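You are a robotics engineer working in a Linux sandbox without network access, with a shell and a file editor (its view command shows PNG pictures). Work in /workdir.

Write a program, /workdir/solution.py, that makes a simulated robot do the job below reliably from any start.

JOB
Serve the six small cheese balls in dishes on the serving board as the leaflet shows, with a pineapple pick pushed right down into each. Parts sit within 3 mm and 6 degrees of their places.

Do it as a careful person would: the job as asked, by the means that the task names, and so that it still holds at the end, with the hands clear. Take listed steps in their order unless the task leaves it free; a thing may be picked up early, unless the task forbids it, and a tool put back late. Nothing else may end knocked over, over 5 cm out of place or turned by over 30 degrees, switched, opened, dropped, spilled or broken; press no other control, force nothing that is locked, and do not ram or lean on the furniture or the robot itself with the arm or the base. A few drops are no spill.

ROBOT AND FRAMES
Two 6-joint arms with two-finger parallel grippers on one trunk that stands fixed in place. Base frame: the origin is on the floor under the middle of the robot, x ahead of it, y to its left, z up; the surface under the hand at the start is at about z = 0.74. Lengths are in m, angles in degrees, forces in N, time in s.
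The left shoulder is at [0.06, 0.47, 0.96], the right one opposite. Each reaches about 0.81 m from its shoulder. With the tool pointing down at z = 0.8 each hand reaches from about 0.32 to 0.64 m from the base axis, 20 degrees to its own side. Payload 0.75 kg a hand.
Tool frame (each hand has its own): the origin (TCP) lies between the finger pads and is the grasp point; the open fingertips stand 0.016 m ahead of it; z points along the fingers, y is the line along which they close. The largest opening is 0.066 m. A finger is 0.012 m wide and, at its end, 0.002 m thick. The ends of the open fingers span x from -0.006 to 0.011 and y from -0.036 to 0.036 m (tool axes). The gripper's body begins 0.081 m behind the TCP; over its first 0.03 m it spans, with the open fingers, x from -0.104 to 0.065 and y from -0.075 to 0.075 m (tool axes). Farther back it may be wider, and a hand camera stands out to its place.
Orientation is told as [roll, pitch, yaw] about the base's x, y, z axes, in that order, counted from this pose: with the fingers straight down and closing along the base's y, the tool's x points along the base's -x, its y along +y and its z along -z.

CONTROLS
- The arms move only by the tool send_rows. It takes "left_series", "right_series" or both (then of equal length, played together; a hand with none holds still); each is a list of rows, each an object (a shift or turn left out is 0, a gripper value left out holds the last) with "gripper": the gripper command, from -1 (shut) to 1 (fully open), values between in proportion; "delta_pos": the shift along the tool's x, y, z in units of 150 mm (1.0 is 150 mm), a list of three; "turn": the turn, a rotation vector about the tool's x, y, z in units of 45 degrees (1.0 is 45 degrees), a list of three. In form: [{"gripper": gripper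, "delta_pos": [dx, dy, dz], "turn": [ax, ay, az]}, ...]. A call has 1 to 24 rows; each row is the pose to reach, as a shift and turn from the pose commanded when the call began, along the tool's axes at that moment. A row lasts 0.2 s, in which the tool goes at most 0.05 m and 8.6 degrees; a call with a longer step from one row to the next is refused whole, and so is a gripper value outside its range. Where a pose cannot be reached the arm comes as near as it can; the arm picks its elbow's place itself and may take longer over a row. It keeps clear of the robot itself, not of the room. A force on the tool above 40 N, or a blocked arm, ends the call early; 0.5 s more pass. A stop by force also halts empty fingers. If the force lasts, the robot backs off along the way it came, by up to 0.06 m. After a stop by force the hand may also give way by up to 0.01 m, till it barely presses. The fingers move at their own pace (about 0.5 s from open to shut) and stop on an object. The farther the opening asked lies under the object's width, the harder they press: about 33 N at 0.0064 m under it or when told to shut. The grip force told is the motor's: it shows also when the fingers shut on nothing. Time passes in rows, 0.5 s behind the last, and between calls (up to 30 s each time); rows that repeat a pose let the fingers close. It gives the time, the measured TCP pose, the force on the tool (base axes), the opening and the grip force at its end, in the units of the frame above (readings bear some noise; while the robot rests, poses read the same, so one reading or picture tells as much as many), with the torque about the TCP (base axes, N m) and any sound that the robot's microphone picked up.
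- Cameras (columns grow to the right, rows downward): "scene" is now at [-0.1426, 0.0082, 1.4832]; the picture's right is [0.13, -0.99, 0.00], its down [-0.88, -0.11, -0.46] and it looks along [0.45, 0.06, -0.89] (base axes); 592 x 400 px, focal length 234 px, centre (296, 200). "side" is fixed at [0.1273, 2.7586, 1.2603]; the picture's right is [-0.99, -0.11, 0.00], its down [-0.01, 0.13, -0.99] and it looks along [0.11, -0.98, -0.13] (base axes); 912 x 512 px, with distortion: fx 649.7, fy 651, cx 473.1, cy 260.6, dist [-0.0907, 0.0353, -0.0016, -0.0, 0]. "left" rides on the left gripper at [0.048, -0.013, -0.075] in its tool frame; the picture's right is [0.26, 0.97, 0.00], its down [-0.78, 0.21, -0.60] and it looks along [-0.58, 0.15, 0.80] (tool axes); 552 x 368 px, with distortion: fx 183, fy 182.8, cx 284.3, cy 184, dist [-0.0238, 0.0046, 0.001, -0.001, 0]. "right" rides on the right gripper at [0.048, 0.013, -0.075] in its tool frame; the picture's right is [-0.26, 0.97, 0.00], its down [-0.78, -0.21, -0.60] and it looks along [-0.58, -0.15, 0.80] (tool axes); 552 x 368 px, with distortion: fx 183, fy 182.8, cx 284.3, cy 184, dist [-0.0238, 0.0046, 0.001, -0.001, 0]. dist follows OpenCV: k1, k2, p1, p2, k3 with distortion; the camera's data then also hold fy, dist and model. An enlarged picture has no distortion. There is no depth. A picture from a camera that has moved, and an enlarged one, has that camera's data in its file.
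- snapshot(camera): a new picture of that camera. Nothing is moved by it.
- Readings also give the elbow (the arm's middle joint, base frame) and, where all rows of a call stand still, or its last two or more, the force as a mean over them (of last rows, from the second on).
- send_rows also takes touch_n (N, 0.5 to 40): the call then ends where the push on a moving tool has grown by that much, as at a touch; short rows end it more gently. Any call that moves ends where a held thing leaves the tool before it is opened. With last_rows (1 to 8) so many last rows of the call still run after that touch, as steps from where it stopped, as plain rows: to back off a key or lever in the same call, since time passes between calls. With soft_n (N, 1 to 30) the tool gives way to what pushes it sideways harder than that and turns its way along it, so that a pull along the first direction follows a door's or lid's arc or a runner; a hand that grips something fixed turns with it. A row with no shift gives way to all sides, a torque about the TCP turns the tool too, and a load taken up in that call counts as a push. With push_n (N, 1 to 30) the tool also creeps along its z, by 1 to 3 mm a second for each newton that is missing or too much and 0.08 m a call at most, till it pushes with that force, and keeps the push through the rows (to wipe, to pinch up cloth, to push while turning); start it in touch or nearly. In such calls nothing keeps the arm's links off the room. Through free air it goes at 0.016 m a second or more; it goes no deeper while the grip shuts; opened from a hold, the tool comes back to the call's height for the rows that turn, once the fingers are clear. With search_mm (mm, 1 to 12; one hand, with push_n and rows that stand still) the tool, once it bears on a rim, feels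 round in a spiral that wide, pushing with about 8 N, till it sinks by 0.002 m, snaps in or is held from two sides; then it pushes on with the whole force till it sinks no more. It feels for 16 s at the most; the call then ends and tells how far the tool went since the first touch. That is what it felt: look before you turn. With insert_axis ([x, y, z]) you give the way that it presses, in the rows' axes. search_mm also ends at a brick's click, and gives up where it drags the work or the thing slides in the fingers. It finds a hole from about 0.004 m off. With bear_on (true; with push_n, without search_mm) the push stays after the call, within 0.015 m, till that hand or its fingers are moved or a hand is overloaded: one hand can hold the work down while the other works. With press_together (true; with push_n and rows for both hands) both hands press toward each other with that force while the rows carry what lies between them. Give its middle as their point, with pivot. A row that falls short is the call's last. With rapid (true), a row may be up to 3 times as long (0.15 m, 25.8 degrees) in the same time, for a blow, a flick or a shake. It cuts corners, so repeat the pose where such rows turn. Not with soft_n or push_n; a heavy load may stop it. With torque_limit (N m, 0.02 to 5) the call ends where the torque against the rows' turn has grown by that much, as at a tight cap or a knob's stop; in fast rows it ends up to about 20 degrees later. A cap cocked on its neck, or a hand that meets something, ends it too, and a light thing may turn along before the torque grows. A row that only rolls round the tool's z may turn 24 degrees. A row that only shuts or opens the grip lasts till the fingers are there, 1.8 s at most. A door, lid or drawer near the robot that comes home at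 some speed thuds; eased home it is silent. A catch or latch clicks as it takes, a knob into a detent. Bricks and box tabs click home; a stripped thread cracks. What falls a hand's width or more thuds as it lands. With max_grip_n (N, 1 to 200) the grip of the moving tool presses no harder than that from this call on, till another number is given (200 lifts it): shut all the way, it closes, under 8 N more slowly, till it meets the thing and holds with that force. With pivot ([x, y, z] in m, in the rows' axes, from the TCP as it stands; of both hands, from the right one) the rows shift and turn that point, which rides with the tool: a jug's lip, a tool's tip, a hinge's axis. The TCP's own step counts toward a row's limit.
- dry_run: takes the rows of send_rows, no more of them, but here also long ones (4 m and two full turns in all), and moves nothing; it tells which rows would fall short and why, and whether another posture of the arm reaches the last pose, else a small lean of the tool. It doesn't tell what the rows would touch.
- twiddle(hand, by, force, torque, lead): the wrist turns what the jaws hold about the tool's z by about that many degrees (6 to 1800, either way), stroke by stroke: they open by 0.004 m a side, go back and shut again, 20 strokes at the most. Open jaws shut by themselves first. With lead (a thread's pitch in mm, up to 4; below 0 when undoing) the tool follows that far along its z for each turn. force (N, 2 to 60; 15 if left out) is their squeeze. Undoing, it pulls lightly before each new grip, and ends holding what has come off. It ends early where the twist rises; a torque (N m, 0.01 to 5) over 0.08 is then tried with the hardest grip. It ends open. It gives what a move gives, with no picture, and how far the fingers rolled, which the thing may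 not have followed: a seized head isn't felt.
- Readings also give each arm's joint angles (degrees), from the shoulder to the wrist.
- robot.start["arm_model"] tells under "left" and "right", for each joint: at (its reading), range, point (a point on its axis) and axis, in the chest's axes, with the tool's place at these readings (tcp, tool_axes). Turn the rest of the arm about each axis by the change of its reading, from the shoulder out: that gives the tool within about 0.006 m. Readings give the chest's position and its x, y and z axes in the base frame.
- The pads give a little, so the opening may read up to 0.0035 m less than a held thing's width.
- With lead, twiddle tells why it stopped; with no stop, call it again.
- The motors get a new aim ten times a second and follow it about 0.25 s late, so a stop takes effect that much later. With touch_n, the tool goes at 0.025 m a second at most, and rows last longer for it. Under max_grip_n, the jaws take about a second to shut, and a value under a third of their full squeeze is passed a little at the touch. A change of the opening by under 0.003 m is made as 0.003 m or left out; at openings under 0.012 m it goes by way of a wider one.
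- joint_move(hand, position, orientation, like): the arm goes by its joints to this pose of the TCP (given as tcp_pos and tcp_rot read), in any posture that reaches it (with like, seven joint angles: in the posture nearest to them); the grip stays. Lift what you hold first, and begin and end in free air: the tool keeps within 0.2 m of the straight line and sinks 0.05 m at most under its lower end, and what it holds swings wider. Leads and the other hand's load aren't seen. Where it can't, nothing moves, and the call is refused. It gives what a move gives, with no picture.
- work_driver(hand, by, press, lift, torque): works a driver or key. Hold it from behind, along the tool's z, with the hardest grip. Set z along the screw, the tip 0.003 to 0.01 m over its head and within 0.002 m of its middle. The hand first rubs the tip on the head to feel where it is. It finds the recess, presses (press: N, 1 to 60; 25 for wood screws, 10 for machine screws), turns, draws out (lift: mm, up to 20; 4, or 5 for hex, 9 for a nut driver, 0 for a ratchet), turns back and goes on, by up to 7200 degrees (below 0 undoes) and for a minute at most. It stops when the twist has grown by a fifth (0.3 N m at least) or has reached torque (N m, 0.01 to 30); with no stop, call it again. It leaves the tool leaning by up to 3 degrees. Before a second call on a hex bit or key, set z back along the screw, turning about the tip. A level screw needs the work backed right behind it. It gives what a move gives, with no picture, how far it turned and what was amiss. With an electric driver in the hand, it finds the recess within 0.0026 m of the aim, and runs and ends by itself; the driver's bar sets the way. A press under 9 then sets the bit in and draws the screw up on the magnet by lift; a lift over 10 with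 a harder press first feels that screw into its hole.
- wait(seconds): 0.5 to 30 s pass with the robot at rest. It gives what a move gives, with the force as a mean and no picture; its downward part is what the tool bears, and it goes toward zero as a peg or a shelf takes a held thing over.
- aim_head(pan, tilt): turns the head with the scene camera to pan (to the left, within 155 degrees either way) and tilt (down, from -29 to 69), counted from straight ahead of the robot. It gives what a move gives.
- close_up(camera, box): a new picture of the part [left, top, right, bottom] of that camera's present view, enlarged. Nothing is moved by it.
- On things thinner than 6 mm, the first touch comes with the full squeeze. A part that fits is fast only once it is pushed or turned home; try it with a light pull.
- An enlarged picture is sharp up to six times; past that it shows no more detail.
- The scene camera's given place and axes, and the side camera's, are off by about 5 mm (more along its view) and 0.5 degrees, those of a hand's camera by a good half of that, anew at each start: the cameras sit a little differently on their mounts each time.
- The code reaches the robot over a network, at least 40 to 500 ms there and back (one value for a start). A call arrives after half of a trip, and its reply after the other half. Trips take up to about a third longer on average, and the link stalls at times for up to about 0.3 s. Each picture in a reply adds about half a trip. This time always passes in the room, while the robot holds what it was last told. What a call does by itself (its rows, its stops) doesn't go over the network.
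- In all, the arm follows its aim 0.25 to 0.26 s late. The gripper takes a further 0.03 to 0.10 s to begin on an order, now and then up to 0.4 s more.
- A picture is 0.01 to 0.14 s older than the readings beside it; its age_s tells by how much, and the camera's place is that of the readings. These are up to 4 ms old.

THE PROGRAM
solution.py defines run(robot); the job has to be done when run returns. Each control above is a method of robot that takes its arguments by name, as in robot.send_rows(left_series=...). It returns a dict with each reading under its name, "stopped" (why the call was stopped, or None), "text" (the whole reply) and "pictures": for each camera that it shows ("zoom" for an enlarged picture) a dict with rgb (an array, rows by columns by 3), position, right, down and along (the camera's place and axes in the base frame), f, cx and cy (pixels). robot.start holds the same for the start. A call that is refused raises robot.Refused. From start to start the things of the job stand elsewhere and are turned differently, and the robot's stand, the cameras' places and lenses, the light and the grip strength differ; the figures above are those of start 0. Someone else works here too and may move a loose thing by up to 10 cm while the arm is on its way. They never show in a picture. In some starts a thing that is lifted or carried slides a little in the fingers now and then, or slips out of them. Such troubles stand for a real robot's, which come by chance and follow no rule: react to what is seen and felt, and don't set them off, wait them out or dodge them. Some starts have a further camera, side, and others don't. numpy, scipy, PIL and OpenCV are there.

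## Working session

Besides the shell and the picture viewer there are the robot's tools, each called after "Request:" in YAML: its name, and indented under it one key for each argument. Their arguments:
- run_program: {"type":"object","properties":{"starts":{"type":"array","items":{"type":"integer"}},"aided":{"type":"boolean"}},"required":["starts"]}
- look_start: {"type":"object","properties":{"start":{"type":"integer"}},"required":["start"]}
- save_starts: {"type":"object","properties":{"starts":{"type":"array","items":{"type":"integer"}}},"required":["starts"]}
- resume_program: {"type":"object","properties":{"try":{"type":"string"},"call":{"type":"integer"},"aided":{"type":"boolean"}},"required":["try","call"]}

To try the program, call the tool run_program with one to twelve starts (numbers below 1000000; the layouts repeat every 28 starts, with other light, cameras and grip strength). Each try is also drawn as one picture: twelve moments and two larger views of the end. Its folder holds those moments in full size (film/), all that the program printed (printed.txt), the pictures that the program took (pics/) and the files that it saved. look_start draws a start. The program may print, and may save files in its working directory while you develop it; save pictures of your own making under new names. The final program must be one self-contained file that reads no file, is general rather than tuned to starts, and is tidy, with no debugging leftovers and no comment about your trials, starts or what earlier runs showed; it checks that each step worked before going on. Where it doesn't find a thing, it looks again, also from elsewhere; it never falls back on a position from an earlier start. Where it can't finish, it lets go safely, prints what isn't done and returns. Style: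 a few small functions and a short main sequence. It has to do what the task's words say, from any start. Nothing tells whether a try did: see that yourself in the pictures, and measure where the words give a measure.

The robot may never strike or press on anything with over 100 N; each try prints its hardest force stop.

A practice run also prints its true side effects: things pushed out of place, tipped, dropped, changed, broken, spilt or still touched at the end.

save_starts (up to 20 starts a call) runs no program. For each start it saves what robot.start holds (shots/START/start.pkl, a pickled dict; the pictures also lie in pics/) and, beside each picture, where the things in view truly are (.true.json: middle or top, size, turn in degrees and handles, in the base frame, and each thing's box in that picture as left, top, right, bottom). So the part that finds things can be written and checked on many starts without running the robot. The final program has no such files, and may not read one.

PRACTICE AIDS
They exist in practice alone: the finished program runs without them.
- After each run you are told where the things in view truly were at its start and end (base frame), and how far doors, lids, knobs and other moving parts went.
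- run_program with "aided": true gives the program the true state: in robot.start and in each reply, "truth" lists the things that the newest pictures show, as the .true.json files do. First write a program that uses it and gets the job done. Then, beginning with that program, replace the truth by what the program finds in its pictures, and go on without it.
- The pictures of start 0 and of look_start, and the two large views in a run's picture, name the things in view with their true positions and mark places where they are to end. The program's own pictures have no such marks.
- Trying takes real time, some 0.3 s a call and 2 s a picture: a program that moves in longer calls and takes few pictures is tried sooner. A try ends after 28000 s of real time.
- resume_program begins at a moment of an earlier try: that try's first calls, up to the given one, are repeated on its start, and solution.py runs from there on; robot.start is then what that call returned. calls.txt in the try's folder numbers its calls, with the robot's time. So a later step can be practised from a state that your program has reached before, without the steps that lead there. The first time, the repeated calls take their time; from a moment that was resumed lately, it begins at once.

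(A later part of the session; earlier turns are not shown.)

Request:
run_program:
  starts: [1,3,4,10,11,12,14,16,17,21,24,27]
  aided: true

```text
start 1: the program ran to its end; ended at 1700 s after 766 calls; force stops 0; side effects: none; picture: runs/022_start1/film.png
truly, at the start (base frame, m): serving board middle [0.43, 0.02, 0.749], turned -90.0 degrees; tasting dish middle [0.293, 0.33, 0.749], turned 49.0 degrees; pecan cheese ball middle [0.328, -0.196, 0.762], turned -99.0 degrees; tasting dish middle [0.281, 0.08, 0.749], turned -31.0 degrees; chive cheese ball middle [0.399, -0.207, 0.762], turned -99.0 degrees; tasting dish middle [0.44, 0.309, 0.749], turned -9.0 degrees; paprika cheese ball middle [0.317, -0.263, 0.762], turned -99.0 degrees; tasting dish middle [0.415, 0.226, 0.749], turned -15.0 degrees; paprika cheese ball middle [0.307, -0.33, 0.762], turned -99.0 degrees; tasting dish middle [0.565, 0.276, 0.749], turned -79.0 degrees; pecan cheese ball middle [0.378, -0.341, 0.762], turned -99.0 degrees; tasting dish middle [0.577, 0.118, 0.749], turned -41.0 degrees; chive cheese ball middle [0.388, -0.274, 0.762], turned -99.0 degrees; pineapple pick middle [0.557, -0.166, 0.775], turned -82.0 degrees; pineapple pick middle [0.564, -0.211, 0.775], turned -82.0 degrees; pineapple pick middle [0.57, -0.255, 0.775], turned -82.0 degrees
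truly, at the end (base frame, m): serving board middle [0.43, 0.02, 0.749], turned -90.0 degrees; tasting dish middle [0.391, 0.049, 0.76], turned 84.0 degrees; pecan cheese ball middle [0.391, 0.128, 0.775], turned -133.0 degrees; tasting dish middle [0.468, 0.128, 0.76], turned 19.0 degrees; chive cheese ball middle [0.469, -0.029, 0.775], turned -50.0 degrees; tasting dish middle [0.391, -0.027, 0.76], turned -91.0 degrees; paprika cheese ball middle [0.468, 0.128, 0.775], turned -132.0 degrees; tasting dish middle [0.468, 0.05, 0.76], turned 4.0 degrees; paprika cheese ball middle [0.392, -0.027, 0.775], turned -141.0 degrees; tasting dish middle [0.391, 0.129, 0.76], turned -132.0 degrees; pecan cheese ball middle [0.468, 0.049, 0.775], turned -20.0 degrees; tasting dish middle [0.468, -0.027, 0.76], turned -62.0 degrees; chive cheese ball middle [0.392, 0.05, 0.775], turned -121.0 degrees; pineapple pick middle [0.392, 0.05, 0.805], turned 0.0 degrees; pineapple pick middle [0.468, 0.049, 0.805], turned 0.0 degrees; pineapple pick middle [0.392, -0.027, 0.805], turned 1.0 degrees

start 3: the program ran to its end; ended at 1722 s after 925 calls; force stops 0; side effects: none; picture: runs/022_start3/film.png
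truly, at the start (base frame, m): serving board middle [0.425, 0.085, 0.749], turned 24.0 degrees; tasting dish middle [0.356, 0.396, 0.749], turned -94.0 degrees; pecan cheese ball middle [0.298, -0.199, 0.762], turned -95.0 degrees; tasting dish middle [0.305, 0.31, 0.749], turned -47.0 degrees; chive cheese ball middle [0.37, -0.205, 0.762], turned -95.0 degrees; tasting dish middle [0.469, 0.355, 0.749], turned 6.0 degrees; paprika cheese ball middle [0.293, -0.267, 0.762], turned -95.0 degrees; tasting dish middle [0.436, 0.269, 0.749], turned -93.0 degrees; paprika cheese ball middle [0.287, -0.335, 0.762], turned -95.0 degrees; tasting dish middle [0.471, 0.454, 0.749], turned -145.0 degrees; pecan cheese ball middle [0.359, -0.341, 0.762], turned -95.0 degrees; tasting dish middle [0.652, 0.252, 0.749], turned 78.0 degrees; chive cheese ball middle [0.364, -0.273, 0.762], turned -95.0 degrees; pineapple pick middle [0.564, -0.202, 0.775], turned -95.0 degrees; pineapple pick middle [0.56, -0.247, 0.775], turned -95.0 degrees; pineapple pick middle [0.556, -0.292, 0.775], turned -95.0 degrees
truly, at the end (base frame, m): serving board middle [0.425, 0.085, 0.749], turned 24.0 degrees; tasting dish middle [0.412, 0.037, 0.76], turned 170.0 degrees; pecan cheese ball middle [0.38, 0.107, 0.775], turned -130.0 degrees; tasting dish middle [0.482, 0.071, 0.76], turned -1.0 degrees; chive cheese ball middle [0.451, 0.139, 0.775], turned -31.0 degrees; tasting dish middle [0.381, 0.106, 0.76], turned -25.0 degrees; paprika cheese ball middle [0.482, 0.071, 0.775], turned -130.0 degrees; tasting dish middle [0.452, 0.139, 0.76], turned -150.0 degrees; paprika cheese ball middle [0.309, 0.075, 0.775], turned -112.0 degrees; tasting dish middle [0.341, 0.005, 0.76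], turned 117.0 degrees; pecan cheese ball middle [0.34, 0.005, 0.775], turned 0.0 degrees; tasting dish middle [0.311, 0.075, 0.76], turned 1.0 degrees; chive cheese ball middle [0.411, 0.038, 0.775], turned -121.0 degrees; pineapple pick middle [0.34, 0.005, 0.805], turned -66.0 degrees; pineapple pick middle [0.411, 0.038, 0.805], turned -66.0 degrees; pineapple pick middle [0.38, 0.107, 0.805], turned -66.0 degrees

start 4: the program ran to its end; ended at 1866 s after 1076 calls; force stops 0; side effects: none; picture: runs/022_start4/film.png
truly, at the start (base frame, m): serving board middle [0.413, 0.026, 0.749], turned -88.0 degrees; tasting dish middle [0.379, 0.481, 0.749], turned 71.0 degrees; pecan cheese ball middle [0.32, -0.211, 0.762], turned -84.0 degrees; tasting dish middle [0.324, 0.234, 0.749], turned 13.0 degrees; chive cheese ball middle [0.391, -0.204, 0.762], turned -84.0 degrees; tasting dish middle [0.307, 0.33, 0.749], turned -89.0 degrees; paprika cheese ball middle [0.326, -0.279, 0.762], turned -84.0 degrees; tasting dish middle [0.448, 0.228, 0.749], turned -95.0 degrees; paprika cheese ball middle [0.333, -0.346, 0.762], turned -84.0 degrees; tasting dish middle [0.673, 0.368, 0.749], turned 138.0 degrees; pecan cheese ball middle [0.404, -0.339, 0.762], turned -84.0 degrees; tasting dish middle [0.524, 0.325, 0.749], turned 3.0 degrees; chive cheese ball middle [0.398, -0.272, 0.762], turned -84.0 degrees; pineapple pick middle [0.557, -0.142, 0.775], turned -90.0 degrees; pineapple pick middle [0.557, -0.187, 0.775], turned -90.0 degrees; pineapple pick middle [0.557, -0.232, 0.775], turned -90.0 degrees
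truly, at the end (base frame, m): serving board middle [0.414, 0.026, 0.749], turned -88.0 degrees; tasting dish middle [0.449, 0.137, 0.76], turned -27.0 degrees; pecan cheese ball middle [0.452, 0.058, 0.775], turned -33.0 degrees; tasting dish middle [0.451, 0.059, 0.76], turned -46.0 degrees; chive cheese ball middle [0.453, -0.021, 0.775], turned -104.0 degrees; tasting dish middle [0.378, -0.023, 0.76], turned -54.0 degrees; paprika cheese ball middle [0.449, 0.136, 0.775], turned -89.0 degrees; tasting dish middle [0.374, 0.053, 0.76], turned -81.0 degrees; paprika cheese ball middle [0.378, -0.023, 0.775], turned -104.0 degrees; tasting dish middle [0.371, 0.133, 0.76], turned 136.0 degrees; pecan cheese ball middle [0.371, 0.134, 0.775], turned -84.0 degrees; tasting dish middle [0.453, -0.021, 0.76], turned -43.0 degrees; chive cheese ball middle [0.375, 0.055, 0.775], turned -87.0 degrees; pineapple pick middle [0.375, 0.055, 0.805], turned 2.0 degrees; pineapple pick middle [0.378, -0.023, 0.805], turned 2.0 degrees; pineapple pick middle [0.453, -0.021, 0.805], turned 2.0 degrees

start 10: the program ran to its end; ended at 1765 s after 834 calls; force stops 0; side effects: none; picture: runs/022_start10/film.png
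truly, at the start (base frame, m): serving board middle [0.426, 0.021, 0.749], turned 17.0 degrees; tasting dish middle [0.275, 0.377, 0.749], turned -90.0 degrees; pecan cheese ball middle [0.281, -0.196, 0.762], turned -75.0 degrees; tasting dish middle [0.284, 0.265, 0.749], turned -79.0 degrees; chive cheese ball middle [0.35, -0.178, 0.762], turned -75.0 degrees; tasting dish middle [0.402, 0.378, 0.749], turned -116.0 degrees; paprika cheese ball middle [0.299, -0.262, 0.762], turned -75.0 degrees; tasting dish middle [0.444, 0.227, 0.749], turned -48.0 degrees; paprika cheese ball middle [0.317, -0.328, 0.762], turned -75.0 degrees; tasting dish middle [0.574, 0.443, 0.749], turned -140.0 degrees; pecan cheese ball middle [0.386, -0.309, 0.762], turned -75.0 degrees; tasting dish middle [0.565, 0.22, 0.749], turned -60.0 degrees; chive cheese ball middle [0.368, -0.243, 0.762], turned -75.0 degrees; pineapple pick middle [0.5, -0.17, 0.775], turned -81.0 degrees; pineapple pick middle [0.507, -0.215, 0.775], turned -81.0 degrees; pineapple pick middle [0.514, -0.259, 0.775], turned -81.0 degrees
truly, at the end (base frame, m): serving board middle [0.426, 0.022, 0.749], turned 17.0 degrees; tasting dish middle [0.334, -0.045, 0.76], turned -49.0 degrees; pecan cheese ball middle [0.332, -0.045, 0.775], turned -108.0 degrees; tasting dish middle [0.462, 0.072, 0.76], turned -22.0 degrees; chive cheese ball middle [0.462, 0.072, 0.775], turned -108.0 degrees; tasting dish middle [0.408, -0.023, 0.76], turned 149.0 degrees; paprika cheese ball middle [0.311, 0.026, 0.775], turned -90.0 degrees; tasting dish middle [0.482, 0.0, 0.76], turned -103.0 degrees; paprika cheese ball middle [0.482, 0.0, 0.775], turned -118.0 degrees; tasting dish middle [0.312, 0.025, 0.76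], turned 137.0 degrees; pecan cheese ball middle [0.385, 0.049, 0.775], turned -101.0 degrees; tasting dish middle [0.387, 0.049, 0.76], turned -113.0 degrees; chive cheese ball middle [0.407, -0.022, 0.775], turned -98.0 degrees; pineapple pick middle [0.482, 0.0, 0.805], turned -73.0 degrees; pineapple pick middle [0.311, 0.026, 0.805], turned 17.0 degrees; pineapple pick middle [0.385, 0.049, 0.805], turned -74.0 degrees

start 11: the program ran to its end; ended at 1633 s after 998 calls; force stops 0; side effects: none; picture: runs/022_start11/film.png
truly, at the start (base frame, m): serving board middle [0.378, 0.016, 0.749], turned -93.0 degrees; tasting dish middle [0.354, 0.454, 0.749], turned 173.0 degrees; pecan cheese ball middle [0.287, -0.245, 0.762], turned -87.0 degrees; tasting dish middle [0.311, 0.267, 0.749], turned -173.0 degrees; chive cheese ball middle [0.359, -0.242, 0.762], turned -87.0 degrees; tasting dish middle [0.481, 0.364, 0.749], turned -158.0 degrees; paprika cheese ball middle [0.291, -0.313, 0.762], turned -87.0 degrees; tasting dish middle [0.465, 0.247, 0.749], turned -4.0 degrees; paprika cheese ball middle [0.294, -0.381, 0.762], turned -87.0 degrees; tasting dish middle [0.446, 0.478, 0.749], turned 92.0 degrees; pecan cheese ball middle [0.366, -0.377, 0.762], turned -87.0 degrees; tasting dish middle [0.603, 0.295, 0.749], turned 46.0 degrees; chive cheese ball middle [0.363, -0.309, 0.762], turned -87.0 degrees; pineapple pick middle [0.466, -0.204, 0.775], turned -77.0 degrees; pineapple pick middle [0.476, -0.248, 0.775], turned -77.0 degrees; pineapple pick middle [0.486, -0.292, 0.775], turned -77.0 degrees
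truly, at the end (base frame, m): serving board middle [0.378, 0.016, 0.749], turned -93.0 degrees; tasting dish middle [0.423, 0.123, 0.76], turned 83.0 degrees; pecan cheese ball middle [0.418, 0.044, 0.775], turned -135.0 degrees; tasting dish middle [0.412, -0.035, 0.76], turned 124.0 degrees; chive cheese ball middle [0.343, 0.047, 0.775], turned -20.0 degrees; tasting dish middle [0.341, 0.049, 0.76], turned -169.0 degrees; paprika cheese ball middle [0.423, 0.122, 0.775], turned -100.0 degrees; tasting dish middle [0.417, 0.043, 0.76], turned -49.0 degrees; paprika cheese ball middle [0.338, -0.03, 0.775], turned -112.0 degrees; tasting dish middle [0.338, -0.03, 0.76], turned -14.0 degrees; pecan cheese ball middle [0.347, 0.126, 0.775], turned 8.0 degrees; tasting dish middle [0.347, 0.125, 0.76], turned 38.0 degrees; chive cheese ball middle [0.414, -0.034, 0.775], turned -24.0 degrees; pineapple pick middle [0.347, 0.126, 0.805], turned -3.0 degrees; pineapple pick middle [0.423, 0.122, 0.805], turned 87.0 degrees; pineapple pick middle [0.418, 0.044, 0.805], turned -4.0 degrees

start 12: the program ran to its end; ended at 1555 s after 873 calls; force stops 0; side effects: none; picture: runs/022_start12/film.png
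truly, at the start (base frame, m): serving board middle [0.43, 0.041, 0.749], turned 6.0 degrees; tasting dish middle [0.263, 0.407, 0.749], turned -89.0 degrees; pecan cheese ball middle [0.33, -0.148, 0.762], turned -105.0 degrees; tasting dish middle [0.376, 0.365, 0.749], turned 56.0 degrees; chive cheese ball middle [0.4, -0.167, 0.762], turned -105.0 degrees; tasting dish middle [0.387, 0.49, 0.749], turned -7.0 degrees; paprika cheese ball middle [0.313, -0.214, 0.762], turned -105.0 degrees; tasting dish middle [0.389, 0.214, 0.749], turned -77.0 degrees; paprika cheese ball middle [0.296, -0.28, 0.762], turned -105.0 degrees; tasting dish middle [0.519, 0.341, 0.749], turned 14.0 degrees; pecan cheese ball middle [0.365, -0.298, 0.762], turned -105.0 degrees; tasting dish middle [0.488, 0.253, 0.749], turned -60.0 degrees; chive cheese ball middle [0.383, -0.233, 0.762], turned -105.0 degrees; pineapple pick middle [0.609, -0.182, 0.775], turned -110.0 degrees; pineapple pick middle [0.594, -0.224, 0.775], turned -110.0 degrees; pineapple pick middle [0.579, -0.266, 0.775], turned -110.0 degrees
truly, at the end (base frame, m): serving board middle [0.43, 0.04, 0.749], turned 6.0 degrees; tasting dish middle [0.404, -0.001, 0.76], turned -53.0 degrees; pecan cheese ball middle [0.396, 0.074, 0.775], turned -56.0 degrees; tasting dish middle [0.481, 0.009, 0.76], turned 84.0 degrees; chive cheese ball middle [0.473, 0.082, 0.775], turned -130.0 degrees; tasting dish middle [0.473, 0.083, 0.76], turned 39.0 degrees; paprika cheese ball middle [0.48, 0.009, 0.775], turned -58.0 degrees; tasting dish middle [0.327, -0.009, 0.76], turned -141.0 degrees; paprika cheese ball middle [0.317, 0.067, 0.775], turned -138.0 degrees; tasting dish middle [0.396, 0.075, 0.76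], turned -49.0 degrees; pecan cheese ball middle [0.327, -0.008, 0.775], turned -27.0 degrees; tasting dish middle [0.317, 0.066, 0.76], turned -52.0 degrees; chive cheese ball middle [0.403, -0.001, 0.775], turned -128.0 degrees; pineapple pick middle [0.317, 0.067, 0.805], turned 6.0 degrees; pineapple pick middle [0.403, -0.001, 0.805], turned 6.0 degrees; pineapple pick middle [0.327, -0.008, 0.805], turned 6.0 degrees

start 14: the program ran to its end; ended at 1320 s after 748 calls; force stops 0; side effects: none; picture: runs/022_start14/film.png
truly, at the start (base frame, m): serving board middle [0.369, 0.002, 0.749], turned -9.0 degrees; tasting dish middle [0.276, 0.328, 0.749], turned -76.0 degrees; pecan cheese ball middle [0.279, -0.167, 0.762], turned -99.0 degrees; tasting dish middle [0.286, 0.247, 0.749], turned 89.0 degrees; chive cheese ball middle [0.35, -0.178, 0.762], turned -99.0 degrees; tasting dish middle [0.383, 0.365, 0.749], turned -112.0 degrees; paprika cheese ball middle [0.268, -0.234, 0.762], turned -99.0 degrees; tasting dish middle [0.399, 0.174, 0.749], turned -49.0 degrees; paprika cheese ball middle [0.258, -0.301, 0.762], turned -99.0 degrees; tasting dish middle [0.514, 0.342, 0.749], turned 156.0 degrees; pecan cheese ball middle [0.329, -0.312, 0.762], turned -99.0 degrees; tasting dish middle [0.513, 0.227, 0.749], turned 178.0 degrees; chive cheese ball middle [0.339, -0.245, 0.762], turned -99.0 degrees; pineapple pick middle [0.459, -0.152, 0.775], turned -83.0 degrees; pineapple pick middle [0.465, -0.196, 0.775], turned -83.0 degrees; pineapple pick middle [0.471, -0.241, 0.775], turned -83.0 degrees
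truly, at the end (base frame, m): serving board middle [0.369, 0.002, 0.749], turned -9.0 degrees; tasting dish middle [0.422, 0.031, 0.76], turned -33.0 degrees; pecan cheese ball middle [0.257, -0.018, 0.775], turned -139.0 degrees; tasting dish middle [0.411, -0.042, 0.76], turned 131.0 degrees; chive cheese ball middle [0.333, -0.032, 0.775], turned -118.0 degrees; tasting dish middle [0.347, 0.044, 0.76], turned -101.0 degrees; paprika cheese ball middle [0.268, 0.055, 0.775], turned -98.0 degrees; tasting dish middle [0.333, -0.031, 0.76], turned -98.0 degrees; paprika cheese ball middle [0.411, -0.043, 0.775], turned -139.0 degrees; tasting dish middle [0.268, 0.055, 0.76], turned 55.0 degrees; pecan cheese ball middle [0.345, 0.045, 0.775], turned -14.0 degrees; tasting dish middle [0.257, -0.018, 0.76], turned 69.0 degrees; chive cheese ball middle [0.423, 0.031, 0.775], turned -119.0 degrees; pineapple pick middle [0.423, 0.031, 0.805], turned -8.0 degrees; pineapple pick middle [0.411, -0.043, 0.805], turned -8.0 degrees; pineapple pick middle [0.268, 0.055, 0.805], turned -10.0 degrees

start 16: the program ran to its end; ended at 1794 s after 902 calls; force stops 0; side effects: none; picture: runs/022_start16/film.png
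truly, at the start (base frame, m): serving board middle [0.408, 0.038, 0.749], turned 22.0 degrees; tasting dish middle [0.259, 0.454, 0.749], turned -147.0 degrees; pecan cheese ball middle [0.259, -0.266, 0.762], turned -72.0 degrees; tasting dish middle [0.297, 0.269, 0.749], turned -123.0 degrees; chive cheese ball middle [0.327, -0.243, 0.762], turned -72.0 degrees; tasting dish middle [0.392, 0.384, 0.749], turned 43.0 degrees; paprika cheese ball middle [0.28, -0.33, 0.762], turned -72.0 degrees; tasting dish middle [0.453, 0.216, 0.749], turned -90.0 degrees; paprika cheese ball middle [0.301, -0.395, 0.762], turned -72.0 degrees; tasting dish middle [0.391, 0.514, 0.749], turned -40.0 degrees; pecan cheese ball middle [0.369, -0.373, 0.762], turned -72.0 degrees; tasting dish middle [0.56, 0.241, 0.749], turned -92.0 degrees; chive cheese ball middle [0.348, -0.308, 0.762], turned -72.0 degrees; pineapple pick middle [0.536, -0.157, 0.775], turned -104.0 degrees; pineapple pick middle [0.525, -0.201, 0.775], turned -104.0 degrees; pineapple pick middle [0.515, -0.245, 0.775], turned -104.0 degrees
truly, at the end (base frame, m): serving board middle [0.408, 0.039, 0.749], turned 22.0 degrees; tasting dish middle [0.466, 0.021, 0.76], turned -112.0 degrees; pecan cheese ball middle [0.366, 0.063, 0.775], turned -130.0 degrees; tasting dish middle [0.395, -0.008, 0.76], turned -90.0 degrees; chive cheese ball middle [0.394, -0.008, 0.775], turned -151.0 degrees; tasting dish middle [0.366, 0.063, 0.76], turned 46.0 degrees; paprika cheese ball middle [0.466, 0.022, 0.775], turned -114.0 degrees; tasting dish middle [0.322, -0.035, 0.76], turned -148.0 degrees; paprika cheese ball middle [0.295, 0.032, 0.775], turned -73.0 degrees; tasting dish middle [0.44, 0.092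, 0.76], turned -40.0 degrees; pecan cheese ball middle [0.322, -0.036, 0.775], turned 31.0 degrees; tasting dish middle [0.294, 0.033, 0.76], turned -142.0 degrees; chive cheese ball middle [0.44, 0.093, 0.775], turned 0.0 degrees; pineapple pick middle [0.394, -0.008, 0.805], turned -158.0 degrees; pineapple pick middle [0.466, 0.022, 0.805], turned -68.0 degrees; pineapple pick middle [0.366, 0.063, 0.805], turned -68.0 degrees

start 17: the program ran to its end; ended at 2145 s after 1089 calls; force stops 0; side effects: none; picture: runs/022_start17/film.png
truly, at the start (base frame, m): serving board middle [0.415, 0.048, 0.749], turned -126.0 degrees; tasting dish middle [0.291, 0.355, 0.749], turned -1.0 degrees; pecan cheese ball middle [0.291, -0.267, 0.762], turned -69.0 degrees; tasting dish middle [0.319, 0.272, 0.749], turned -87.0 degrees; chive cheese ball middle [0.358, -0.241, 0.762], turned -69.0 degrees; tasting dish middle [0.418, 0.432, 0.749], turned 42.0 degrees; paprika cheese ball middle [0.315, -0.331, 0.762], turned -69.0 degrees; tasting dish middle [0.419, 0.324, 0.749], turned 28.0 degrees; paprika cheese ball middle [0.34, -0.394, 0.762], turned -69.0 degrees; tasting dish middle [0.508, 0.437, 0.749], turned 168.0 degrees; pecan cheese ball middle [0.407, -0.368, 0.762], turned -69.0 degrees; tasting dish middle [0.516, 0.303, 0.749], turned -29.0 degrees; chive cheese ball middle [0.383, -0.305, 0.762], turned -69.0 degrees; pineapple pick middle [0.55, -0.167, 0.775], turned -92.0 degrees; pineapple pick middle [0.548, -0.212, 0.775], turned -92.0 degrees; pineapple pick middle [0.546, -0.257, 0.775], turned -92.0 degrees
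truly, at the end (base frame, m): serving board middle [0.415, 0.048, 0.749], turned -126.0 degrees; tasting dish middle [0.51, 0.113, 0.76], turned 42.0 degrees; pecan cheese ball middle [0.463, 0.049, 0.775], turned -116.0 degrees; tasting dish middle [0.449, 0.158, 0.76], turned -32.0 degrees; chive cheese ball middle [0.401, 0.095, 0.775], turned 6.0 degrees; tasting dish middle [0.4, 0.095, 0.76], turned -40.0 degrees; paprika cheese ball middle [0.356, 0.031, 0.775], turned -106.0 degrees; tasting dish middle [0.463, 0.048, 0.76], turned -44.0 degrees; paprika cheese ball middle [0.509, 0.113, 0.775], turned 56.0 degrees; tasting dish middle [0.356, 0.03, 0.76], turned 139.0 degrees; pecan cheese ball middle [0.448, 0.159, 0.775], turned -63.0 degrees; tasting dish middle [0.416, -0.014, 0.76], turned -75.0 degrees; chive cheese ball middle [0.417, -0.014, 0.775], turned -107.0 degrees; pineapple pick middle [0.463, 0.049, 0.805], turned -37.0 degrees; pineapple pick middle [0.356, 0.031, 0.805], turned -36.0 degrees; pineapple pick middle [0.401, 0.095, 0.805], turned -35.0 degrees

start 21: the program ran to its end; ended at 1658 s after 845 calls; force stops 0; side effects: none; picture: runs/022_start21/film.png
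truly, at the start (base frame, m): serving board middle [0.441, 0.008, 0.749], turned -15.0 degrees; tasting dish middle [0.276, 0.348, 0.749], turned -96.0 degrees; pecan cheese ball middle [0.327, -0.195, 0.762], turned -85.0 degrees; tasting dish middle [0.292, 0.209, 0.749], turned -149.0 degrees; chive cheese ball middle [0.399, -0.189, 0.762], turned -85.0 degrees; tasting dish middle [0.381, 0.432, 0.749], turned 24.0 degrees; paprika cheese ball middle [0.333, -0.263, 0.762], turned -85.0 degrees; tasting dish middle [0.435, 0.23, 0.749], turned -110.0 degrees; paprika cheese ball middle [0.338, -0.33, 0.762], turned -85.0 degrees; tasting dish middle [0.623, 0.354, 0.749], turned 56.0 degrees; pecan cheese ball middle [0.41, -0.325, 0.762], turned -85.0 degrees; tasting dish middle [0.564, 0.215, 0.749], turned -80.0 degrees; chive cheese ball middle [0.405, -0.257, 0.762], turned -85.0 degrees; pineapple pick middle [0.561, -0.154, 0.775], turned -96.0 degrees; pineapple pick middle [0.557, -0.199, 0.775], turned -96.0 degrees; pineapple pick middle [0.552, -0.244, 0.775], turned -96.0 degrees
truly, at the end (base frame, m): serving board middle [0.441, 0.008, 0.749], turned -15.0 degrees; tasting dish middle [0.497, 0.032, 0.76], turned -53.0 degrees; pecan cheese ball middle [0.328, -0.002, 0.775], turned -20.0 degrees; tasting dish middle [0.328, 0.0, 0.76], turned -113.0 degrees; chive cheese ball middle [0.498, 0.031, 0.775], turned -38.0 degrees; tasting dish middle [0.402, -0.021, 0.76], turned 28.0 degrees; paprika cheese ball middle [0.348, 0.072, 0.775], turned -110.0 degrees; tasting dish middle [0.422, 0.054, 0.76], turned -97.0 degrees; paprika cheese ball middle [0.478, -0.042, 0.775], turned -23.0 degrees; tasting dish middle [0.477, -0.04,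 0.76], turned 31.0 degrees; pecan cheese ball middle [0.423, 0.052, 0.775], turned 0.0 degrees; tasting dish middle [0.346, 0.073, 0.76], turned -124.0 degrees; chive cheese ball middle [0.403, -0.022, 0.775], turned -110.0 degrees; pineapple pick middle [0.348, 0.072, 0.805], turned -104.0 degrees; pineapple pick middle [0.328, -0.002, 0.805], turned -15.0 degrees; pineapple pick middle [0.498, 0.031, 0.805], turned -16.0 degrees

start 24: the program ran to its end; ended at 1614 s after 837 calls; force stops 0; side effects: none; picture: runs/022_start24/film.png
truly, at the start (base frame, m): serving board middle [0.421, 0.043, 0.749], turned -148.0 degrees; tasting dish middle [0.267, 0.422, 0.749], turned 110.0 degrees; pecan cheese ball middle [0.331, -0.169, 0.762], turned -97.0 degrees; tasting dish middle [0.365, 0.248, 0.749], turned -39.0 degrees; chive cheese ball middle [0.403, -0.178, 0.762], turned -97.0 degrees; tasting dish middle [0.395, 0.399, 0.749], turned -84.0 degrees; paprika cheese ball middle [0.323, -0.236, 0.762], turned -97.0 degrees; tasting dish middle [0.553, 0.249, 0.749], turned -93.0 degrees; paprika cheese ball middle [0.314, -0.304, 0.762], turned -97.0 degrees; tasting dish middle [0.466, 0.284, 0.749], turned 142.0 degrees; pecan cheese ball middle [0.385, -0.313, 0.762], turned -97.0 degrees; tasting dish middle [0.528, 0.384, 0.749], turned 40.0 degrees; chive cheese ball middle [0.394, -0.246, 0.762], turned -97.0 degrees; pineapple pick middle [0.542, -0.177, 0.775], turned -94.0 degrees; pineapple pick middle [0.539, -0.222, 0.775], turned -94.0 degrees; pineapple pick middle [0.536, -0.267, 0.775], turned -94.0 degrees
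truly, at the end (base frame, m): serving board middle [0.421, 0.043, 0.749], turned -148.0 degrees; tasting dish middle [0.465, 0.027, 0.76], turned 154.0 degrees; pecan cheese ball middle [0.491, 0.133, 0.775], turned -103.0 degrees; tasting dish middle [0.491, 0.133, 0.76], turned 13.0 degrees; chive cheese ball middle [0.426, 0.091, 0.775], turned -45.0 degrees; tasting dish middle [0.4, -0.015, 0.76], turned -71.0 degrees; paprika cheese ball middle [0.531, 0.069, 0.775], turned -3.0 degrees; tasting dish middle [0.361, 0.049, 0.76], turned -149.0 degrees; paprika cheese ball middle [0.361, 0.049, 0.775], turned -136.0 degrees; tasting dish middle [0.531, 0.069, 0.76], turned 165.0 degrees; pecan cheese ball middle [0.465, 0.027, 0.775], turned -125.0 degrees; tasting dish middle [0.425, 0.09, 0.76], turned 33.0 degrees; chive cheese ball middle [0.4, -0.015, 0.775], turned -36.0 degrees; pineapple pick middle [0.361, 0.049, 0.805], turned -58.0 degrees; pineapple pick middle [0.426, 0.091, 0.805], turned -58.0 degrees; pineapple pick middle [0.465, 0.027, 0.805], turned -58.0 degrees

start 27: the program ran to its end; ended at 1490 s after 886 calls; force stops 0; side effects: none; picture: runs/022_start27/film.png
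truly, at the start (base frame, m): serving board middle [0.422, 0.023, 0.749], turned 2.0 degrees; tasting dish middle [0.295, 0.343, 0.749], turned 162.0 degrees; pecan cheese ball middle [0.289, -0.149, 0.762], turned -81.0 degrees; tasting dish middle [0.342, 0.187, 0.749], turned 87.0 degrees; chive cheese ball middle [0.36, -0.138, 0.762], turned -81.0 degrees; tasting dish middle [0.462, 0.355, 0.749], turned -112.0 degrees; paprika cheese ball middle [0.299, -0.216, 0.762], turned -81.0 degrees; tasting dish middle [0.466, 0.192, 0.749], turned 98.0 degrees; paprika cheese ball middle [0.309, -0.283, 0.762], turned -81.0 degrees; tasting dish middle [0.561, 0.391, 0.749], turned -114.0 degrees; pecan cheese ball middle [0.38, -0.273, 0.762], turned -81.0 degrees; tasting dish middle [0.546, 0.275, 0.749], turned -174.0 degrees; chive cheese ball middle [0.37, -0.205, 0.762], turned -81.0 degrees; pineapple pick middle [0.492, -0.12, 0.775], turned -98.0 degrees; pineapple pick middle [0.486, -0.164, 0.775], turned -98.0 degrees; pineapple pick middle [0.48, -0.209, 0.775], turned -98.0 degrees
truly, at the end (base frame, m): serving board middle [0.422, 0.024, 0.749], turned 1.0 degrees; tasting dish middle [0.39, 0.06, 0.76], turned -156.0 degrees; pecan cheese ball middle [0.391, 0.061, 0.775], turned -123.0 degrees; tasting dish middle [0.391, -0.017, 0.76], turned 33.0 degrees; chive cheese ball middle [0.47, 0.063, 0.775], turned -39.0 degrees; tasting dish middle [0.47, 0.063, 0.76], turned 179.0 degrees; paprika cheese ball middle [0.471, -0.014, 0.775], turned -29.0 degrees; tasting dish middle [0.314, -0.016, 0.76], turned 91.0 degrees; paprika cheese ball middle [0.315, 0.058, 0.775], turned -111.0 degrees; tasting dish middle [0.314, 0.058, 0.76],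 turned -180.0 degrees; pecan cheese ball middle [0.315, -0.016, 0.775], turned -99.0 degrees; tasting dish middle [0.47, -0.013, 0.76], turned 157.0 degrees; chive cheese ball middle [0.392, -0.016, 0.775], turned -23.0 degrees; pineapple pick middle [0.315, -0.016, 0.805], turned -88.0 degrees; pineapple pick middle [0.392, -0.016, 0.805], turned 1.0 degrees; pineapple pick middle [0.391, 0.061, 0.805], turned 1.0 degrees
```

```bash
cd /workdir; cat solution.py; wc -l dev/main.py; ls runs | tail -30; cat dev/brief.sh; cat dev/fin.py
```

```text
import sys; sys.path.insert(0,'/workdir/dev')
import harness
def run(robot): harness.run(robot)
1278 dev/main.py
020_start13
020_start19
020_start20
020_start26
020_start7
020_start9
021_start0
021_start1
021_start10
021_start15
021_start19
021_start21
021_start22
021_start25
021_start27
021_start6
021_start7
021_start8
022_start1
022_start10
022_start11
022_start12
022_start14
022_start16
022_start17
022_start21
022_start24
022_start27
022_start3
022_start4
#!/bin/bash
# brief view of a run
grep -v -E '^   [0-9]+ (board|rim|coat|cherry|go|grip|fingers|leaflet)|learn|find_board|TEXT.*snap' runs/$1/out.txt | sed -E -e 's/STOPPED ([0-9]+).*/STOPPED \1/' -e 's/ [0-9]+s [0-9]+s\]/]/' -e 's/\.[0-9]? +/ /g' -e 's/misfit/m/' -e 's/choose //' -e 's/ \[[0-9, ]{16}\]//' | cut -c1-200 | awk '/\] m /{printf " %s\n",$0; next} /lean/{printf "%s",$0; next} {print "\n* "$0}' | grep -v '^$'
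"""final errors from the report of the true places (works for aided runs via log, and unaided via text on stdin)"""
import pickle,numpy as np,sys,re
sys.path.insert(0,'/workdir/dev'); import main as M
def report(tag,T):
    b=[t for t in T if 'board' in t['name']][0]; D=[t for t in T if 'dish' in t['name']]
    R=M.turn(np.radians(b['yaw'])*M.Z); S=(np.array(b['centre'])+(M.SEATS-0.03*M.X)@R.T)[:,:2]; out=[]
    for k,s in enumerate(S):
        near=lambda key:min((t for t in T if key in t['name']),key=lambda t:M.norm(t['centre'][:2]-s))
        d,l,p=near('dish'),near('ball'),near('pineapple'); e=lambda a,c:M.norm(np.array(a['centre'][:2])-c)*1e3
        txt='%s d%.1f b%.1f/%.1f'%(l['name'][:3],e(d,s),e(l,s),e(l,d['centre'][:2]))
        if e(p,s)<20: txt+=' p z%d y%+d'%(round(p['centre'][2]*1e3),(p['yaw']-b['yaw']+45)%90-45)
        if abs(d['centre'][2]-.76)>.0011 or abs(l['centre'][2]-.775)>.0011: txt+=' Z!'
        out.append(txt)
    print(tag,' | '.join(out))
for run in sys.argv[1:]:
    L=pickle.load(open(f'/workdir/runs/{run}/log.pkl','rb')); T=[r['truth'] for a,k,r in L if r.get('truth')][-1]
    try: report(run,T)
    except Exception as e: print(run,e)
```

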